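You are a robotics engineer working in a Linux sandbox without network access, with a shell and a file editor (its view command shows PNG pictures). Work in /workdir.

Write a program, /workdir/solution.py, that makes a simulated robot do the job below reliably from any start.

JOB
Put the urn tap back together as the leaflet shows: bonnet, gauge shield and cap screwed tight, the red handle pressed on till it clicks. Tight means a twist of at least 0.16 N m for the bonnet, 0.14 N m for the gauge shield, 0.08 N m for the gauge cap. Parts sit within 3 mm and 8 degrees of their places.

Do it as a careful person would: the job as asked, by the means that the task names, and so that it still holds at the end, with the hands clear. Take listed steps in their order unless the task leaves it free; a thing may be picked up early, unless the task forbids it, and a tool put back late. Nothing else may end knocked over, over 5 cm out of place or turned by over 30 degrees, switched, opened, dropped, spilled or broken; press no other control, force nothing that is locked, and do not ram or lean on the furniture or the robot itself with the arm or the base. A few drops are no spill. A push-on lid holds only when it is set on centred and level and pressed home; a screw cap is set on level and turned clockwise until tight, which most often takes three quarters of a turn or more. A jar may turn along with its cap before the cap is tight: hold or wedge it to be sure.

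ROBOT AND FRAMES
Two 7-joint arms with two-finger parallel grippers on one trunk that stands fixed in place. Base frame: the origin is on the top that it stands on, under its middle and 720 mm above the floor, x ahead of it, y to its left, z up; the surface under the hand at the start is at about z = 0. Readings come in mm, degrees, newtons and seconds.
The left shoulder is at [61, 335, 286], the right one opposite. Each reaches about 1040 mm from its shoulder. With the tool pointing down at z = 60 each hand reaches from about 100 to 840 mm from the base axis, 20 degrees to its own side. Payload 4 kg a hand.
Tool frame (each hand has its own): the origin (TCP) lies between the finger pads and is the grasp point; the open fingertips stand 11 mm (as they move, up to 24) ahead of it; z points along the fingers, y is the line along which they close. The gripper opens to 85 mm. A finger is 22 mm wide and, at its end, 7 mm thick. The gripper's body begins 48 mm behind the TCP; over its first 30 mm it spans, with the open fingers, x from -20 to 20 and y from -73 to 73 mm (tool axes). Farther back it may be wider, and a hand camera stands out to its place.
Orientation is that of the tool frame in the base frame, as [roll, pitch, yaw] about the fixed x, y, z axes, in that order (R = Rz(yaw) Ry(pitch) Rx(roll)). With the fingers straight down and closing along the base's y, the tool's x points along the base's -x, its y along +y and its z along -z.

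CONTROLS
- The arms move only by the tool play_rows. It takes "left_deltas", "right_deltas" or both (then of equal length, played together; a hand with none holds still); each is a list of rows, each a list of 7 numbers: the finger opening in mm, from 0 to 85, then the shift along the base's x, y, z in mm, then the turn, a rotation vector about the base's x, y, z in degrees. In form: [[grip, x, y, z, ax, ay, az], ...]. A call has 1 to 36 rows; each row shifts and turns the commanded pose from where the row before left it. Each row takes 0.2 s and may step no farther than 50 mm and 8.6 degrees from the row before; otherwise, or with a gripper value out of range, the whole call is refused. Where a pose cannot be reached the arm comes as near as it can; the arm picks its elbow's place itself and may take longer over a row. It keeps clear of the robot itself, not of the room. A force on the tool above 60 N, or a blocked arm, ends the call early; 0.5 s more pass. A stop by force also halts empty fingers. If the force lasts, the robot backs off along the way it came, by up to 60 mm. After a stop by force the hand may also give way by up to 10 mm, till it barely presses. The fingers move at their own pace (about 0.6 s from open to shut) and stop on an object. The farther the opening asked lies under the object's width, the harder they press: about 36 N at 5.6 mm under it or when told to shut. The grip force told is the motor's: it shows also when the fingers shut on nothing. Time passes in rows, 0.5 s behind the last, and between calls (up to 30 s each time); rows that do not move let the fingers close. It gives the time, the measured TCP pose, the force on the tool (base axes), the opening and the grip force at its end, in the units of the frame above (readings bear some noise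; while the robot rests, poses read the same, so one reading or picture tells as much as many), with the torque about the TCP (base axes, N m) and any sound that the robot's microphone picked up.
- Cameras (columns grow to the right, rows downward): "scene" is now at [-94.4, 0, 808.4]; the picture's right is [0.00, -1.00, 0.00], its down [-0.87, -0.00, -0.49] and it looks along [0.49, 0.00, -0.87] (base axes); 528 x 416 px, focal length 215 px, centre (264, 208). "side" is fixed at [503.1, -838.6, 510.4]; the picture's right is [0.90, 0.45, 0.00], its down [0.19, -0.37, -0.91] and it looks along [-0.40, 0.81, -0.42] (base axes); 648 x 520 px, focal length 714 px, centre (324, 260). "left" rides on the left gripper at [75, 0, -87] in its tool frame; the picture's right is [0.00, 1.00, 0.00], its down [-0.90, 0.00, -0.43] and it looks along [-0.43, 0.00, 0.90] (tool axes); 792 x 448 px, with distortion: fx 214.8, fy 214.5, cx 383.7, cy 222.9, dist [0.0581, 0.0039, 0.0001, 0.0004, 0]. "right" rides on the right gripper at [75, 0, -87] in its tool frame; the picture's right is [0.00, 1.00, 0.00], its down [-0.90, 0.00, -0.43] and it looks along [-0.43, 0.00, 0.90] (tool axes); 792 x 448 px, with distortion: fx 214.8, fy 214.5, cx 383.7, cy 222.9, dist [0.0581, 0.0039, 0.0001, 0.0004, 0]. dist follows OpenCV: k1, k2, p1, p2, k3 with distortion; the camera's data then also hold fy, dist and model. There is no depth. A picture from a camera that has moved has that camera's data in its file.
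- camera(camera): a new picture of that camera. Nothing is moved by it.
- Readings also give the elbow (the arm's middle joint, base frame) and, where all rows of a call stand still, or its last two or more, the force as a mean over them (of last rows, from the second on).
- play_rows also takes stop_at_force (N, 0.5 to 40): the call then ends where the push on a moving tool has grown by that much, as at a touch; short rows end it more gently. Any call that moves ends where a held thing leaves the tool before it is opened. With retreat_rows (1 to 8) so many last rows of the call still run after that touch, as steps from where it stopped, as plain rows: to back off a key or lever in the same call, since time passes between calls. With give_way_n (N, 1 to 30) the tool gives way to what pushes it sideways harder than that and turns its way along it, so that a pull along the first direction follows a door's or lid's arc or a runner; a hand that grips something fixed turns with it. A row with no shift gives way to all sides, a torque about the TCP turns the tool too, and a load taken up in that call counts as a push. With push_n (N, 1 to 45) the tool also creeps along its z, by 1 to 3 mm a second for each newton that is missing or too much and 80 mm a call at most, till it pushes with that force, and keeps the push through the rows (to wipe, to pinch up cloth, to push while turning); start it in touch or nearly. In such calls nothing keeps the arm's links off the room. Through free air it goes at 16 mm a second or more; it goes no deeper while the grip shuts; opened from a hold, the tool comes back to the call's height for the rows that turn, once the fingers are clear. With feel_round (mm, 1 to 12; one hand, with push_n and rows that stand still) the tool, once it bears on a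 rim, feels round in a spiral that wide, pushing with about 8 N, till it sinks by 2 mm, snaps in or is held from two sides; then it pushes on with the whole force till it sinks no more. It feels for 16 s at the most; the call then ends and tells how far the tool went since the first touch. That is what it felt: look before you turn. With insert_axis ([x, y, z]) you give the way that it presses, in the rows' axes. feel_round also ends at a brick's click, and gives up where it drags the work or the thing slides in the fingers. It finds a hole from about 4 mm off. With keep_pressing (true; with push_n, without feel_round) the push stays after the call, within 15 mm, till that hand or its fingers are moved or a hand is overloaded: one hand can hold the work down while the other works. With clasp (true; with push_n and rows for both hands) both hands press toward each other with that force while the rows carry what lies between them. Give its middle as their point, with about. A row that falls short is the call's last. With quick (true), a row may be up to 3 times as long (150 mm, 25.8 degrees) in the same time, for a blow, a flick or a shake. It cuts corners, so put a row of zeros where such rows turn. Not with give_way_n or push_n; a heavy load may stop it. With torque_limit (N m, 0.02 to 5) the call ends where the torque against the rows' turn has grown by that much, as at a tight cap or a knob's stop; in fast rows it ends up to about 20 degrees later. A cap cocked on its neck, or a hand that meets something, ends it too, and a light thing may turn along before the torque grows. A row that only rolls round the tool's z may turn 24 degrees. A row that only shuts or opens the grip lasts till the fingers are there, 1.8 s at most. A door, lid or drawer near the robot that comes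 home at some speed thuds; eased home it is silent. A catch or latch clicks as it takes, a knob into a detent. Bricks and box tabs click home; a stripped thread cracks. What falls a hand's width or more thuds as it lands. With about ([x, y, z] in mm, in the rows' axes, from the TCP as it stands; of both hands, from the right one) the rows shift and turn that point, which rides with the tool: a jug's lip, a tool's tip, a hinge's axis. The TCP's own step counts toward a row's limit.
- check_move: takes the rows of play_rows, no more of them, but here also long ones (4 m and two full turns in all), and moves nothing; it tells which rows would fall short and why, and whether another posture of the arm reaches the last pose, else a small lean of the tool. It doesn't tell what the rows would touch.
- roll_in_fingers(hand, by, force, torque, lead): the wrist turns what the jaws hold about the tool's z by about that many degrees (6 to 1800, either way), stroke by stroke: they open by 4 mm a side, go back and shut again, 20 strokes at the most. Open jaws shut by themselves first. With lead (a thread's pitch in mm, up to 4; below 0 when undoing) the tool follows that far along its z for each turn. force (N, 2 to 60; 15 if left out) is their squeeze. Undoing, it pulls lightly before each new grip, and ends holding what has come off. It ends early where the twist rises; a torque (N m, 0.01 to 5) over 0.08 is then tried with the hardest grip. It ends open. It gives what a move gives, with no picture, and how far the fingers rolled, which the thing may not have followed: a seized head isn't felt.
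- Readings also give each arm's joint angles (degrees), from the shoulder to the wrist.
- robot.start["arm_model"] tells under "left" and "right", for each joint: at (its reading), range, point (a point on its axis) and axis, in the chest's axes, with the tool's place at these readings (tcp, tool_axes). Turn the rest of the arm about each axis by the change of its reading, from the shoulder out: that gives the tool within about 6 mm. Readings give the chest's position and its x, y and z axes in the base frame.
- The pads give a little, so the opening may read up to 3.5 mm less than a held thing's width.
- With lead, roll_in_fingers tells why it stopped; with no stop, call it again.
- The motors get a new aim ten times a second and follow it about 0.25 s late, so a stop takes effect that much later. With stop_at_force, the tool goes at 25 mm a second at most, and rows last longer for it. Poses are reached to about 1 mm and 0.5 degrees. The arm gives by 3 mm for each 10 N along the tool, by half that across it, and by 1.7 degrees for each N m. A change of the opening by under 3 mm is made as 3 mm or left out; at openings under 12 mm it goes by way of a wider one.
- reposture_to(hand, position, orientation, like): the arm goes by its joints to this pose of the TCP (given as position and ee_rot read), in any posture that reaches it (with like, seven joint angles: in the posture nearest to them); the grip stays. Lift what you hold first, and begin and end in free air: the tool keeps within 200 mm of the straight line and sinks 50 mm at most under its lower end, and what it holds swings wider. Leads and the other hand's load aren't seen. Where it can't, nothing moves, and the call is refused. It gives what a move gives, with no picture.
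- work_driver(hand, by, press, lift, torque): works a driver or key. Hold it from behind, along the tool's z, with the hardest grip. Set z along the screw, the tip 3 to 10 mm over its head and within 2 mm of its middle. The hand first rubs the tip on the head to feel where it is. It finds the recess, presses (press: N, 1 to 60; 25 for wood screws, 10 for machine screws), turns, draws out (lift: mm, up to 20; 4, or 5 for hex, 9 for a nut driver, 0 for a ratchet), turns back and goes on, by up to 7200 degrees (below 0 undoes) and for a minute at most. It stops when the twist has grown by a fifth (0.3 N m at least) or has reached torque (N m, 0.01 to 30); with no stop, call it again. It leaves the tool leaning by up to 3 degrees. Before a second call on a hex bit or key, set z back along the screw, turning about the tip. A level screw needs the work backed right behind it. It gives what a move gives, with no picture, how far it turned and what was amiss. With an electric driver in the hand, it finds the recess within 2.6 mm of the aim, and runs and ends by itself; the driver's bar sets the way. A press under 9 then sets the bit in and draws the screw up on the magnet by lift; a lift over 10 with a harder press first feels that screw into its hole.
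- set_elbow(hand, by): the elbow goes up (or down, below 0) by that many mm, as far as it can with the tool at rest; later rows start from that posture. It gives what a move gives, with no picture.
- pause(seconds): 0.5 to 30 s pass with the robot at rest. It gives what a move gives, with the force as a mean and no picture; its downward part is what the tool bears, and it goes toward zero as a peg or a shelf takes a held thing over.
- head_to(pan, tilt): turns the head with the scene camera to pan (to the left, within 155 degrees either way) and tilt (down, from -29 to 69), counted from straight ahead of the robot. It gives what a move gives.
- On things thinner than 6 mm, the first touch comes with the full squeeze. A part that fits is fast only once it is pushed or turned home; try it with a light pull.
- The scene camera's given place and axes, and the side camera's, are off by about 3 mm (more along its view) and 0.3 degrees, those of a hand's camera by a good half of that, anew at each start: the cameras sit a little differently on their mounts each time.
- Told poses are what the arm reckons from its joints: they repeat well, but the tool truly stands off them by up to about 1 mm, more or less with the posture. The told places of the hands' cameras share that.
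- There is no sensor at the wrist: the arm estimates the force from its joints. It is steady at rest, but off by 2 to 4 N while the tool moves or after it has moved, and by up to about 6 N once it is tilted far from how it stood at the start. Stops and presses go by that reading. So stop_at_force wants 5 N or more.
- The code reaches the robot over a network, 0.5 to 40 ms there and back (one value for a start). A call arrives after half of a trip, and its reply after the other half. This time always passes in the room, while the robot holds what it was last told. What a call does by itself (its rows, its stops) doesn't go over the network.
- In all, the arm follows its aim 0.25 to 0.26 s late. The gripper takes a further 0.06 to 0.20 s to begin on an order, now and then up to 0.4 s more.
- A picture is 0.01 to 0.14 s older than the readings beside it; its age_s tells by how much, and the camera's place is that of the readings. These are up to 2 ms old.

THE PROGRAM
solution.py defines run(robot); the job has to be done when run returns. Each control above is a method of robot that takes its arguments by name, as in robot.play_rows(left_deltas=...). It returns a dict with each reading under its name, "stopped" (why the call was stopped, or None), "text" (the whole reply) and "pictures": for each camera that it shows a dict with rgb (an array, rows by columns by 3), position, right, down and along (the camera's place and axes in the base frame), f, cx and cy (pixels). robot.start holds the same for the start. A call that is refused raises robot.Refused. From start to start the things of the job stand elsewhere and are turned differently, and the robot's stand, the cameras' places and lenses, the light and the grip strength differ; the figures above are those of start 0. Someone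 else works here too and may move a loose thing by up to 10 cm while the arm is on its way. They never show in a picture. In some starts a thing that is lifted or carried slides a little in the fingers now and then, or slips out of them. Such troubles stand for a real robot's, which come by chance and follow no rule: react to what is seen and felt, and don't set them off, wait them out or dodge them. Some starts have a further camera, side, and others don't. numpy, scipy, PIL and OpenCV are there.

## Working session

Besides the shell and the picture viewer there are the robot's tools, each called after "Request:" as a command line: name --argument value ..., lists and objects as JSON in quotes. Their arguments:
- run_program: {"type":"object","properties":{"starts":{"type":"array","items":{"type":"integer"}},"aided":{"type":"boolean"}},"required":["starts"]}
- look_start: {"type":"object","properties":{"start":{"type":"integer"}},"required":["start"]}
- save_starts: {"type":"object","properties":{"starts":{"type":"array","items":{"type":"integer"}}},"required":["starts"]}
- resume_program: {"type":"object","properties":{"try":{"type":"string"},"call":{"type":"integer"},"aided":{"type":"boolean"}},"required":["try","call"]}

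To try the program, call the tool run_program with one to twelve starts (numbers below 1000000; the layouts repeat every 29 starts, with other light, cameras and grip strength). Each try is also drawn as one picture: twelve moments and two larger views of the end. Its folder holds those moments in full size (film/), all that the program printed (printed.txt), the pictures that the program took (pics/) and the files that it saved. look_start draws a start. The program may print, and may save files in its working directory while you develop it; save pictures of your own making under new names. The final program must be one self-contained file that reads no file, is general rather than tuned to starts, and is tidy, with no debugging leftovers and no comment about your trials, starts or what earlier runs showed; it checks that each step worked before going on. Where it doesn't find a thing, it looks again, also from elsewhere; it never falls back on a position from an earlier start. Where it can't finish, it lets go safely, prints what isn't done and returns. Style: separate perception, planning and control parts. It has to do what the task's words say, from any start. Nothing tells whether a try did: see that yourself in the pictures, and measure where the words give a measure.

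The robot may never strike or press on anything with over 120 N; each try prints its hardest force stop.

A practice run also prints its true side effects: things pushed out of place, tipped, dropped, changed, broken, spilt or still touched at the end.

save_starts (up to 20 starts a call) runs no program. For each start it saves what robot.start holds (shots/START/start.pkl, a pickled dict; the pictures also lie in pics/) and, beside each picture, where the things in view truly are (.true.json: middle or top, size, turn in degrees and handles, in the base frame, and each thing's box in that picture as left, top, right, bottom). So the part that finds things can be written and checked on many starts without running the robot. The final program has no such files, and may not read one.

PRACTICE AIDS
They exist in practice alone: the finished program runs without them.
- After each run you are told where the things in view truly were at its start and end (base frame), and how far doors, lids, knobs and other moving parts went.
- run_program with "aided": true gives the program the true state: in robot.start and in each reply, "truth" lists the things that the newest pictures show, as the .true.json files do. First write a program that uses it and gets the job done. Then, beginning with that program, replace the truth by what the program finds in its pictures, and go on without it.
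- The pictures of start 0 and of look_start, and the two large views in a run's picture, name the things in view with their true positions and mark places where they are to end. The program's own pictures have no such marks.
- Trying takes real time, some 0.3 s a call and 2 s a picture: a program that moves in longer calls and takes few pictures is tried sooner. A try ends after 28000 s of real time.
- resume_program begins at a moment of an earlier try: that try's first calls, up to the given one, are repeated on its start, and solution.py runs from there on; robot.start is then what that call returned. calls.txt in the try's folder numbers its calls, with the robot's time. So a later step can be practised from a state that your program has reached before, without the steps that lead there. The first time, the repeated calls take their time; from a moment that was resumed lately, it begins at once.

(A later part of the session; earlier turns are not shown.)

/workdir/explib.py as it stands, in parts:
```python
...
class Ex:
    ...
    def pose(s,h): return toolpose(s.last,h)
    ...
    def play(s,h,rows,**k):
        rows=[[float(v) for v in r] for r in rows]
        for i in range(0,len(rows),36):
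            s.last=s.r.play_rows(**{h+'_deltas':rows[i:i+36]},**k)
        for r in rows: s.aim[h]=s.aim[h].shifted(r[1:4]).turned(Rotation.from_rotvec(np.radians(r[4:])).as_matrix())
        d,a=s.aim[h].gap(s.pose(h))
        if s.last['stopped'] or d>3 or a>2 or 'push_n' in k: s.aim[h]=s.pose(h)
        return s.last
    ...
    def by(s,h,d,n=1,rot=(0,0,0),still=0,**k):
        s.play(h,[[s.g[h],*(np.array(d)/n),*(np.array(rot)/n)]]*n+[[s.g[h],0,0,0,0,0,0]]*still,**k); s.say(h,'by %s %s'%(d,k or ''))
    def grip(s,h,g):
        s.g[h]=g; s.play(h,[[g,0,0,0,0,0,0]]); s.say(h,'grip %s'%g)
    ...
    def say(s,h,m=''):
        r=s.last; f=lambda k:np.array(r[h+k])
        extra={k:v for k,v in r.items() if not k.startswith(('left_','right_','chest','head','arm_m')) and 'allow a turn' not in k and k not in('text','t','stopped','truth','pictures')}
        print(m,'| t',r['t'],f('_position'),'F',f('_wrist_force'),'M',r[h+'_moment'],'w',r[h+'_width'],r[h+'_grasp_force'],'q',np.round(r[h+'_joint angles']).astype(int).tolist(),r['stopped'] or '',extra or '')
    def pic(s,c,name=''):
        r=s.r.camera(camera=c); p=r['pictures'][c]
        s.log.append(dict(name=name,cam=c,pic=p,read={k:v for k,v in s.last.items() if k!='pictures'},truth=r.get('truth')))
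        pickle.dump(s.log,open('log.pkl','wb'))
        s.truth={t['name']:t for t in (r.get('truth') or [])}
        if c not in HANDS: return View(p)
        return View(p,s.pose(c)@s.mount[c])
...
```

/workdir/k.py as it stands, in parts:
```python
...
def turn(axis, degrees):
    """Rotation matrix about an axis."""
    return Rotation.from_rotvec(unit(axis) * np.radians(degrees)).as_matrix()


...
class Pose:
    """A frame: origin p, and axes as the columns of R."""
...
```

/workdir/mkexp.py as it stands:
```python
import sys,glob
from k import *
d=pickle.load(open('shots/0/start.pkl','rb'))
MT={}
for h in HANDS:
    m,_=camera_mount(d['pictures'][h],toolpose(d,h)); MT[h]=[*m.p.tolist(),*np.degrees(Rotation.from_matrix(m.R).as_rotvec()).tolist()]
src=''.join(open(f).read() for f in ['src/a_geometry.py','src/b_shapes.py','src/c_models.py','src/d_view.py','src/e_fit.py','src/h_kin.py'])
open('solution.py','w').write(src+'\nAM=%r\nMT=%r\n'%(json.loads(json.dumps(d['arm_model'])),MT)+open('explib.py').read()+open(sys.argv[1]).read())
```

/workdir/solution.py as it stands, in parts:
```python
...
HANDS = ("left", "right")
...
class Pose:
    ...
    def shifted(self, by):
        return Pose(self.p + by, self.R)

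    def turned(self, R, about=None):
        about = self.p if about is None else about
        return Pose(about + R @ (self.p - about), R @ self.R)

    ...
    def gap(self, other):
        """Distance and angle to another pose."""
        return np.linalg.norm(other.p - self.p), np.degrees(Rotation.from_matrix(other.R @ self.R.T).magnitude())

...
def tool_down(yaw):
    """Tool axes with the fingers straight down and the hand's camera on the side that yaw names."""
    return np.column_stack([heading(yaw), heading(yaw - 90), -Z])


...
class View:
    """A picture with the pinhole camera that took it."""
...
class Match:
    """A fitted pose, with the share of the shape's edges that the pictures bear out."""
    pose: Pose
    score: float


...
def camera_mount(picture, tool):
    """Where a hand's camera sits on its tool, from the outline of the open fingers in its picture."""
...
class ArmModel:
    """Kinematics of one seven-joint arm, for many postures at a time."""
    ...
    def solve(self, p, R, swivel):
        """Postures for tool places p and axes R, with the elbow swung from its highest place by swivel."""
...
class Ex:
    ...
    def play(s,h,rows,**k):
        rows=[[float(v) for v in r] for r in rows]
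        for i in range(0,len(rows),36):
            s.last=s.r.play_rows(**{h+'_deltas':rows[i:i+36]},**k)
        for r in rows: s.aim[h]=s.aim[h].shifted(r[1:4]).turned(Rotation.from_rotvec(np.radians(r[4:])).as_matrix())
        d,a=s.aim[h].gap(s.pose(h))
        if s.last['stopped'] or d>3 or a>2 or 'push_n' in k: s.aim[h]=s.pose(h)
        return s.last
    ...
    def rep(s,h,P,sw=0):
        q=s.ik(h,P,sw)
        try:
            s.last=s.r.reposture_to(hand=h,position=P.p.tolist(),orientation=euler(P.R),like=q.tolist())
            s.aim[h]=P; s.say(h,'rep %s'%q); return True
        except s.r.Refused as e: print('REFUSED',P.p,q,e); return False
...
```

Request:
resume_program --try "012_start0" --call 130 --aided true

```text
start 0: the program ran to its end; ended at 173 s after 26 calls; force stops 0; side effects: tap bonnet is still touched; picture: runs/013_start0/film.png
truly, at the start (base frame, mm): seat cup middle [189.0, -318.0, 11.0], turned 25.0 degrees; valve stem middle [200.0, 214.0, 26.0], turned -23.0 degrees; valve spring middle [101.0, -91.0, 8.0], turned -131.0 degrees; gauge seal middle [194.0, -164.0, 4.0], turned -141.0 degrees; sight tube middle [284.0, 138.0, 54.0], turned -91.0 degrees; bonnet middle [179.0, -99.0, 21.0], turned -130.0 degrees; tap handle middle [218.0, 79.0, 9.0], turned 73.0 degrees; gauge shield middle [403.0, 322.0, 14.0], turned -158.0 degrees; gauge cap middle [247.0, -179.0, 8.0], turned 151.0 degrees; leaflet middle [489.0, -24.0, 133.0], turned -91.0 degrees; wash jet middle [303.0, -375.0, 17.0], turned -91.0 degrees; spacer bush middle [371.0, -367.0, 8.0], turned -91.0 degrees; wash jet middle [258.0, -374.0, 17.0], turned -91.0 degrees; wash jet middle [302.0, -419.0, 17.0], turned -91.0 degrees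; wash jet middle [257.0, -418.0, 17.0], turned -91.0 degrees; wash jet middle [213.0, -373.0, 17.0], turned -91.0 degrees
truly, at the end (base frame, mm): valve stem middle [265.0, 24.0, 92.0], turned -22.0 degrees; gauge seal middle [194.0, -164.0, 4.0], turned -141.0 degrees; sight tube middle [284.0, 138.0, 54.0], turned -91.0 degrees; bonnet middle [266.0, 24.0, 89.0], turned -57.0 degrees; tap handle middle [218.0, 79.0, 9.0], turned 73.0 degrees; gauge shield middle [403.0, 322.0, 14.0], turned -158.0 degrees; gauge cap middle [247.0, -179.0, 8.0], turned 151.0 degrees; draining block middle [284.0, 163.0, 9.0], turned -91.0 degrees; leaflet middle [489.0, -24.0, 133.0], turned -91.0 degrees; leaflet middle [541.0, -674.0, 133.0], turned -91.0 degrees; wash arm middle [315.0, -672.0, 13.0], turned -91.0 degrees; wash jet middle [302.0, -419.0, 17.0], turned -91.0 degrees; rinse arm middle [387.0, -673.0, 10.0], turned -91.0 degrees; wash jet middle [257.0, -418.0, 17.0], turned -91.0 degrees; thrust washer middle [370.0, -432.0, 3.0], turned -91.0 degrees; wash jet middle [212.0, -417.0, 17.0], turned -91.0 degrees
 40.0 33.1 q [70, 25, 18, 118, -12, 39, -114]  
bottom [-0.1  0.1 80. ]
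by (0, 0, -3) {'stop_at_force': 8} | t 154.5 [265.7  23.2 110.2] F [-1.2  1.   0.9] M [-0.23, -0.13, 0.12] w 40.0 32.4 q [70, 25, 18, 118, -12, 39, -113]  
bottom [-0.2 -0.1 76.7]
by (0, 0, -3) {'stop_at_force': 8} | t 155.6 [266.   22.7 107.4] F [-1.3  1.   1.1] M [-0.18, -0.14, 0.19] w 40.0 33.1 q [70, 26, 18, 118, -12, 38, -113]  
bottom [ 0.3  0.2 73.9]
by (0, 0, -3) {'stop_at_force': 8} | t 156.7 [265.8  22.3 104.4] F [-1.5  0.1  0.8] M [0.17, 0.03, -0.06] w 40.0 32.0 q [70, 26, 18, 118, -13, 37, -113]  
bottom [ 0.7  0.1 70.9]
by (0, 0, -3) {'stop_at_force': 8} | t 157.9 [265.3  22.7 102.9] F [-4.1  1.3  6.8] M [0.05, -0.25, 0.1] w 40.0 31.9 q [69, 26, 18, 118, -13, 37, -113]  
bottom [ 0.3 -0.5 69.4]
by (0, 0, -3) {'stop_at_force': 8} | t 159.0 [265.2  22.7 102.9] F [-3.4  2.9 13.8] M [0.11, -0.18, 0.07] w 40.0 31.8 q [69, 26, 18, 118, -13, 37, -113]  
bottom [ 0.3 -0.6 69.4]
by (0, 0, 0) {'push_n': 8, 'torque_limit': 0.25} | t 160.7 [265.   23.  102.7] F [-1.9  1.   6.3] M [0.04, 0.04, 0.01] w 40.0 31.4 q [61, 26, 6, 118, -5, 36, -81]  
bottom [-0.2 -1.1 69.2]
by (0, 0, 0) {'push_n': 8, 'torque_limit': 0.25} | t 163.3 [264.9  23.4 102.2] F [-2.4  3.6  9.8] M [-0.04, -0.01, 0.13] w 39.6 31.3 q [52, 26, -5, 118, 3, 36, -49]  
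bottom [-0.9 -1.3 68.7]
by (0, 0, 0) {'push_n': 8, 'torque_limit': 0.25} | t 164.9 [265.1  23.8 102. ] F [-2.7  3.4  6.4] M [-0.08, 0.04, 0.12] w 39.6 30.9 q [44, 27, -16, 118, 12, 37, -18]  
bottom [-1.5 -1.  68.5]
by (0, 0, 0) {'push_n': 8, 'torque_limit': 0.25} | t 166.4 [265.7  23.7 102.1] F [-2.1  2.6  5.8] M [-0.04, -0.18, 0.11] w 40.0 31.3 q [36, 29, -27, 117, 20, 39, 14]  
bottom [-1.6 -0.2 68.6]
by (0, 0, 0) {'push_n': 8, 'torque_limit': 0.25} | t 168.0 [266.1  23.5 101.9] F [-2.9  3.3  6.2] M [-0.1, -0.24, 0.08] w 40.0 31.7 q [28, 32, -38, 117, 29, 42, 45]  
bottom [-1.4  0.6 68.4]
by (0, 0, 0) {'push_n': 8, 'torque_limit': 0.25} | t 169.6 [266.4  23.2 101.7] F [-1.8  3.3  7. ] M [-0.04, -0.11, 0.04] w 39.6 31.1 q [22, 36, -49, 116, 38, 46, 76]  
bottom [-0.9  1.  68.2]
by (0, 0, 0) {'push_n': 8, 'torque_limit': 0.25} | t 171.2 [266.2  22.8 101.5] F [-2.2  2.2  8.1] M [-0.04, -0.09, 0.16] w 39.6 31.6 q [17, 41, -59, 116, 47, 51, 108]  
bottom [-0.1  0.9 68. ]
by (0, 0, 0) {'push_n': 8, 'torque_limit': 0.25} | t 172.8 [265.7  22.7 101. ] F [-0.1  2.4  8.3] M [-0.12, 0.14, 0.05] w 39.6 31.3 q [13, 47, -68, 116, 54, 57, 141]  
bottom [ 0.1  0.2 67.5]
```

```bash
cd /workdir && tail -1 runs/013_start0/calls.txt; cat > e5.py <<'E'
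TAP0=Pose(np.array([266,23.3,0]),turn(Z,-90.8))
def run(robot):
    x=Ex(robot); h='left'; x.g[h]=30; tap=TAP0
    x.grip(h,52); x.by(h,(0,0,0),8,rot=(0,0,160)); x.grip(h,30)
    for k in range(3):
        x.last=robot.roll_in_fingers(hand=h,by=540,force=30,torque=0.24,lead=2); x.say(h,'roll'); print(x.last['text'][-700:]); x.aim[h]=x.pose(h)
        if 'twist' in x.last['text'] or x.last['stopped']: break
    x.pic(h,'in'); x.pic('side')
E
python3 mkexp.py e5.py
```

```text
156 172.8 s camera
```

Request:
resume_program --try "013_start0" --call 156 --aided true

```text
start 0: the program ran to its end; ended at 253 s after 7 calls; force stops 0; side effects: none; picture: runs/014_start0/film.png
truly, at the start (base frame, mm): seat cup middle [189.0, -318.0, 11.0], turned 25.0 degrees; valve stem middle [200.0, 214.0, 26.0], turned -23.0 degrees; valve spring middle [101.0, -91.0, 8.0], turned -131.0 degrees; gauge seal middle [194.0, -164.0, 4.0], turned -141.0 degrees; sight tube middle [284.0, 138.0, 54.0], turned -91.0 degrees; bonnet middle [179.0, -99.0, 21.0], turned -130.0 degrees; tap handle middle [218.0, 79.0, 9.0], turned 73.0 degrees; gauge shield middle [403.0, 322.0, 14.0], turned -158.0 degrees; gauge cap middle [247.0, -179.0, 8.0], turned 151.0 degrees; leaflet middle [489.0, -24.0, 133.0], turned -91.0 degrees; wash jet middle [303.0, -375.0, 17.0], turned -91.0 degrees; spacer bush middle [371.0, -367.0, 8.0], turned -91.0 degrees; wash jet middle [258.0, -374.0, 17.0], turned -91.0 degrees; wash jet middle [302.0, -419.0, 17.0], turned -91.0 degrees; wash jet middle [257.0, -418.0, 17.0], turned -91.0 degrees; wash jet middle [213.0, -373.0, 17.0], turned -91.0 degrees
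truly, at the end (base frame, mm): valve stem middle [265.0, 24.0, 92.0], turned -22.0 degrees; gauge seal middle [194.0, -164.0, 4.0], turned -141.0 degrees; sight tube middle [284.0, 138.0, 54.0], turned -91.0 degrees; bonnet middle [266.0, 24.0, 85.0], turned -92.0 degrees; tap handle middle [218.0, 79.0, 9.0], turned 73.0 degrees; gauge shield middle [403.0, 322.0, 14.0], turned -158.0 degrees; gauge cap middle [247.0, -179.0, 8.0], turned 151.0 degrees; draining block middle [284.0, 163.0, 9.0], turned -91.0 degrees; leaflet middle [489.0, -24.0, 133.0], turned -91.0 degrees; leaflet middle [541.0, -674.0, 133.0], turned -91.0 degrees; wash arm middle [315.0, -672.0, 13.0], turned -91.0 degrees; wash jet middle [302.0, -419.0, 17.0], turned -91.0 degrees; rinse arm middle [387.0, -673.0, 10.0], turned -91.0 degrees; wash jet middle [257.0, -418.0, 17.0], turned -91.0 degrees; thrust washer middle [370.0, -432.0, 3.0], turned -91.0 degrees; wash jet middle [212.0, -417.0, 17.0], turned -91.0 degrees
grip 52 | t 174.2 [265.9  22.5 101.2] F [0.4 0.6 0.3] M [-0.17, 0.08, 0.01] w 51.8 0.1 q [13, 47, -68, 116, 54, 57, 141]  
by (0, 0, 0)  | t 176.7 [265.9  22.5  98.6] F [-1.1 -0.4 -0.7] M [0.01, -0.13, 0.03] w 51.8 0.0 q [87, 31, 44, 119, -32, 42, 67]  
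grip 30 | t 177.6 [265.8  22.5  98.7] F [-1.4 -0.4 -0.4] M [-0.01, -0.07, 0.03] w 40.7 35.6 q [87, 31, 43, 119, -32, 42, 67]  
roll | t 214.9 [265.6  23.5  96. ] F [-0.7  0.9 -0.4] M [-0.11, -0.15, -0.03] w 60.8 0.1 q [14, 46, -66, 117, 54, 56, 161]  {'fingers rolled': 540.0, 'strokes': 4}
0.9, -0.4]
left_mean force: [-0.68, 0.99, -0.24]
left_moment: [-0.11, -0.15, -0.03]
left_width: 60.8
left_grasp_force: 0.1
left_joint angles: [13.8, 46.3, -66.4, 117.0, 54.3, 55.5, 160.7]
left_elbow: [353.0, 267.9, 580.9]
right_position: [329.8, -560.6, 380.2]
right_ee_rot: [179.8, -0.2, 0.0]
right_wrist_force: [1.1, -0.2, -0.4]
right_mean force: [1.16, -0.24, -0.45]
right_moment: [0.0, 0.38, 0.01]
right_width: 24.8
right_grasp_force: 0.0
right_joint angles: [17.7, 8.5, 69.0, 88.9, -7.9, 87.8, 51.3]
right_elbow: [127.9, -317.9, 701.0]
chest position: [0.0, -0.1, 285.8]
chest axes: [[1.0, 0.0, 0.0], [0.0, 1.0, 0.0], [0.0, 0.0, 1.0]]
head pan, tilt: [0.0, 60.9]
fingers rolled: 540.0
strokes: 4
roll | t 252.6 [265.8  23.5  94.6] F [0.4 0.5 0. ] M [-0.03, 0.1, 0.08] w 60.8 0.1 q [34, 31, -31, 117, 25, 39, 43] the twist at the wrist rose to the torque asked for {'fingers rolled': 203.0, 'strokes': 4}
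nt: [-0.03, 0.1, 0.08]
left_width: 60.8
left_grasp_force: 0.1
left_joint angles: [33.9, 30.7, -30.6, 117.3, 25.2, 38.6, 43.0]
left_elbow: [239.0, 217.0, 648.8]
right_position: [329.8, -560.6, 380.2]
right_ee_rot: [179.8, -0.2, 0.0]
right_wrist_force: [0.9, -0.3, -0.5]
right_mean force: [1.12, -0.29, -0.56]
right_moment: [0.01, 0.36, 0.01]
right_width: 24.8
right_grasp_force: 0.0
right_joint angles: [17.7, 8.5, 68.9, 88.9, -7.9, 87.8, 51.3]
right_elbow: [127.9, -317.9, 701.0]
chest position: [0.0, -0.1, 285.8]
chest axes: [[1.0, 0.0, 0.0], [0.0, 1.0, 0.0], [0.0, 0.0, 1.0]]
head pan, tilt: [0.0, 60.9]
fingers rolled: 203.0
strokes: 4
stopped: the twist at the wrist rose to the torque asked for
```

```bash
cd /workdir && tail -1 runs/014_start0/calls.txt; cat > e5.py <<'E'
def run(robot):
    x=Ex(robot); h='left'
    x.grip(h,0); x.by(h,(0,0,0),1,rot=(0,0,.01))
    for k in range(14):
        x.play(h,[[0,0,0,0,0,0,-3]]+[[0]*7]*2); r=x.last
        if k%2: x.pic(h,'t')
        print(k,r['left_ee_rot'][2],r['left_moment'],r['left_position'],r.get('heard'),x.truth['bonnet']['yaw'] if k%2 else '',r['stopped'])
        if r.get('heard') or r['left_moment'][2]>0.9: break
    x.grip(h,60)
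E
python3 mkexp.py e5.py
```

```text
163 252.6 s camera
```

Request:
resume_program --try "014_start0" --call 163 --aided true

```text
start 0: the program ran to its end; ended at 264 s after 13 calls; force stops 0; side effects: none; picture: runs/015_start0/film.png
truly, at the start (base frame, mm): seat cup middle [189.0, -318.0, 11.0], turned 25.0 degrees; valve stem middle [200.0, 214.0, 26.0], turned -23.0 degrees; valve spring middle [101.0, -91.0, 8.0], turned -131.0 degrees; gauge seal middle [194.0, -164.0, 4.0], turned -141.0 degrees; sight tube middle [284.0, 138.0, 54.0], turned -91.0 degrees; bonnet middle [179.0, -99.0, 21.0], turned -130.0 degrees; tap handle middle [218.0, 79.0, 9.0], turned 73.0 degrees; gauge shield middle [403.0, 322.0, 14.0], turned -158.0 degrees; gauge cap middle [247.0, -179.0, 8.0], turned 151.0 degrees; leaflet middle [489.0, -24.0, 133.0], turned -91.0 degrees; wash jet middle [303.0, -375.0, 17.0], turned -91.0 degrees; spacer bush middle [371.0, -367.0, 8.0], turned -91.0 degrees; wash jet middle [258.0, -374.0, 17.0], turned -91.0 degrees; wash jet middle [302.0, -419.0, 17.0], turned -91.0 degrees; wash jet middle [257.0, -418.0, 17.0], turned -91.0 degrees; wash jet middle [213.0, -373.0, 17.0], turned -91.0 degrees
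truly, at the end (base frame, mm): valve stem middle [265.0, 24.0, 92.0], turned -22.0 degrees; gauge seal middle [194.0, -164.0, 4.0], turned -141.0 degrees; sight tube middle [284.0, 138.0, 54.0], turned -91.0 degrees; bonnet middle [266.0, 24.0, 85.0], turned -97.0 degrees; tap handle middle [218.0, 79.0, 9.0], turned 73.0 degrees; gauge shield middle [403.0, 322.0, 14.0], turned -158.0 degrees; gauge cap middle [247.0, -179.0, 8.0], turned 151.0 degrees; draining block middle [284.0, 163.0, 9.0], turned -91.0 degrees; leaflet middle [489.0, -24.0, 133.0], turned -91.0 degrees; leaflet middle [541.0, -674.0, 133.0], turned -91.0 degrees; wash arm middle [315.0, -672.0, 13.0], turned -91.0 degrees; wash jet middle [302.0, -419.0, 17.0], turned -91.0 degrees; rinse arm middle [387.0, -673.0, 10.0], turned -91.0 degrees; wash jet middle [257.0, -418.0, 17.0], turned -91.0 degrees; thrust washer middle [370.0, -432.0, 3.0], turned -91.0 degrees; wash jet middle [212.0, -417.0, 17.0], turned -91.0 degrees
grip 0 | t 254.3 [265.9  23.5  94.9] F [0.4 0.5 0.3] M [-0.05, 0.07, 0.07] w 40.7 35.9 q [34, 31, -31, 117, 25, 39, 43]  
by (0, 0, 0)  | t 255.0 [265.9  23.5  94.9] F [0.3 0.4 0.2] M [-0.03, 0.08, 0.04] w 40.7 35.5 q [34, 31, -31, 117, 25, 39, 43]  
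0 -126.8 [0.0, 0.08, 0.28] [266.0, 23.5, 94.9] None  None
1 -129.5 [-0.15, -0.01, 0.38] [266.0, 23.5, 94.8] None -97.0 None
2 -132.4 [-0.12, -0.05, 0.33] [266.0, 23.5, 94.9] None  None
3 -135.7 [-0.18, -0.05, 0.23] [266.0, 23.5, 94.9] None -97.0 None
4 -139.0 [-0.11, -0.18, 0.11] [266.0, 23.4, 94.9] None  None
5 -140.9 [-0.1, -0.15, 0.58] [266.0, 23.5, 95.0] None -97.0 None
6 -143.6 [-0.16, -0.33, 0.92] [266.4, 23.8, 95.0] None  None
grip 60 | t 264.1 [265.4  23.8  95. ] F [-2.   1.  -0.3] M [-0.19, -0.35, 0.0] w 59.8 0.1 q [30, 32, -36, 118, 30, 40, 59]
```

```bash
cd /workdir && cat > src/m_arm.py <<'E'


# ======================================================================================
# Control
# ======================================================================================

ROW_SHIFT, ROW_TURN, ROWS_A_CALL = 45.0, 8.4, 36


class Body:
    """The robot with its newest readings."""

    def __init__(self, robot):
        self.robot, self.readings, self.heard = robot, robot.start, []
        chest = Pose(np.array(robot.start["chest position"], float),
                     Rotation.from_matrix(np.array(robot.start["chest axes"], float).T).as_matrix())
        self.arms = {hand: Arm(self, hand, ArmModel(robot.start["arm_model"][hand], chest)) for hand in HANDS}

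    def call(self, control, **arguments):
        self.readings = getattr(self.robot, control)(**arguments)
        if self.readings.get("heard"):
            self.heard.append(str(self.readings["heard"]))
        return self.readings


class Arm:
    """One arm with its gripper and camera."""

    def __init__(self, body, hand, model):
        self.body, self.hand, self.model = body, hand, model
        self.side = 1 if hand == "left" else -1
        self.aim, self.asked_opening = self.pose, min(self.opening, 85.0)
        self.mount, _ = camera_mount(body.robot.start["pictures"][hand], self.pose)

    def reading(self, name):
        return np.array(self.body.readings[f"{self.hand}_{name}"], float)

    @property
    def pose(self):
        return Pose(self.reading("position"), Rotation.from_euler("xyz", self.reading("ee_rot"), True).as_matrix())

    @property
    def opening(self):
        return float(self.reading("width"))

    @property
    def joints(self):
        return self.reading("joint angles")

    def picture(self):
        return View(self.body.robot.camera(camera=self.hand)["pictures"][self.hand], self.pose @ self.mount)

    def rows(self, poses, shift=ROW_SHIFT, spin=ROW_TURN):
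        """Rows that lead the commanded pose through poses in straight lines."""
        rows = []
        for start, end in zip([self.aim, *poses], poses):
            move, twist = end.p - start.p, Rotation.from_matrix(end.R @ start.R.T).as_rotvec(degrees=True)
            n = int(np.ceil(max(np.linalg.norm(move) / shift, np.linalg.norm(twist) / spin, 1e-6)))
            rows += [[float(v) for v in (self.asked_opening, *move / n, *twist / n)]] * n
        return rows

    def reaches(self, *poses):
        """Whether the robot says that it can take the tool through these poses."""
        reply = self.body.robot.check_move(**{f"{self.hand}_deltas": self.rows(poses, 4000, 90)})
        return "every row is in reach" in reply["text"]

    def play(self, rows, **options):
        """Play rows and keep track of the commanded pose; tells why they were stopped, if so."""
        for first in range(0, len(rows), ROWS_A_CALL):
            batch = rows[first:first + ROWS_A_CALL]
            stopped = self.body.call("play_rows", **{f"{self.hand}_deltas": batch}, **options)["stopped"]
            for row in batch:
                self.aim = self.aim.shifted(row[1:4]).turned(Rotation.from_rotvec(row[4:], degrees=True).as_matrix())
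            distance, angle = self.aim.gap(self.pose)
            if stopped or distance > 4 or angle > 3 or "push_n" in options:
                self.aim = self.pose
            if stopped:
                return stopped
        return None

    def move(self, *poses, opening=None, shift=ROW_SHIFT, **options):
        """Go through poses; tells whether the tool got to the last one."""
        if opening is not None:
            self.asked_opening = float(opening)
        stopped = self.play(self.rows(poses, shift), **options)
        distance, angle = self.pose.gap(poses[-1])
        return not stopped and distance < 4 and angle < 3

    def reposture(self, pose, joints):
        try:
            self.body.call("reposture_to", hand=self.hand, position=pose.p.tolist(), like=joints.tolist(),
                           orientation=Rotation.from_matrix(pose.R).as_euler("xyz", degrees=True).tolist())
        except self.body.robot.Refused:
            return False
        self.aim = self.pose
        return True
E
cat > e6.py <<'E'
import pickle
np.set_printoptions(precision=1,suppress=True,linewidth=220)
def P(x,y,z,yaw): return Pose(np.array([x,y,z],float),tool_down(yaw))
def run(robot):
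    b=Body(robot); log=[]
    def pic(a):
        r=robot.camera(camera=a.hand)
        log.append(dict(name='survey',cam=a.hand,pic=r['pictures'][a.hand],read={k:v for k,v in b.readings.items() if k not in('pictures','truth')},truth=r.get('truth')))
    for a in b.arms.values():
        s=a.side
        if a.pose.p[2]<350: a.move(Pose(np.array([*a.pose.p[:2],350.]),a.pose.R))
        V=P(260,s*500,340,s*25)
        q,ok=a.model.solve(V.p[None],V.R[None],np.zeros(1)); t=b.readings['t']; q0=a.joints
        ok=a.reposture(V,q[0]); print(a.hand,ok,round(b.readings['t']-t,1),q0,a.joints)
    for a in b.arms.values():
        s=a.side; pic(a)
        for V in (P(300,s*170,330,0),P(160,s*110,330,-s*15)):
            ok=a.move(V); pic(a)
            if not ok: print('short',V.p)
        q=a.joints
        ok=a.move(P(330,s*330,350,0),P(230,s*690,380,s*65)); print(ok,q,a.joints,b.readings['t'])
    pickle.dump(dict(log=log,start={k:v for k,v in robot.start.items()}),open('log.pkl','wb'))
E
cat src/a_*.py src/b_*.py src/c_*.py src/d_*.py src/e_*.py src/h_*.py src/m_*.py e6.py > solution.py
```

```text
(no output)
```

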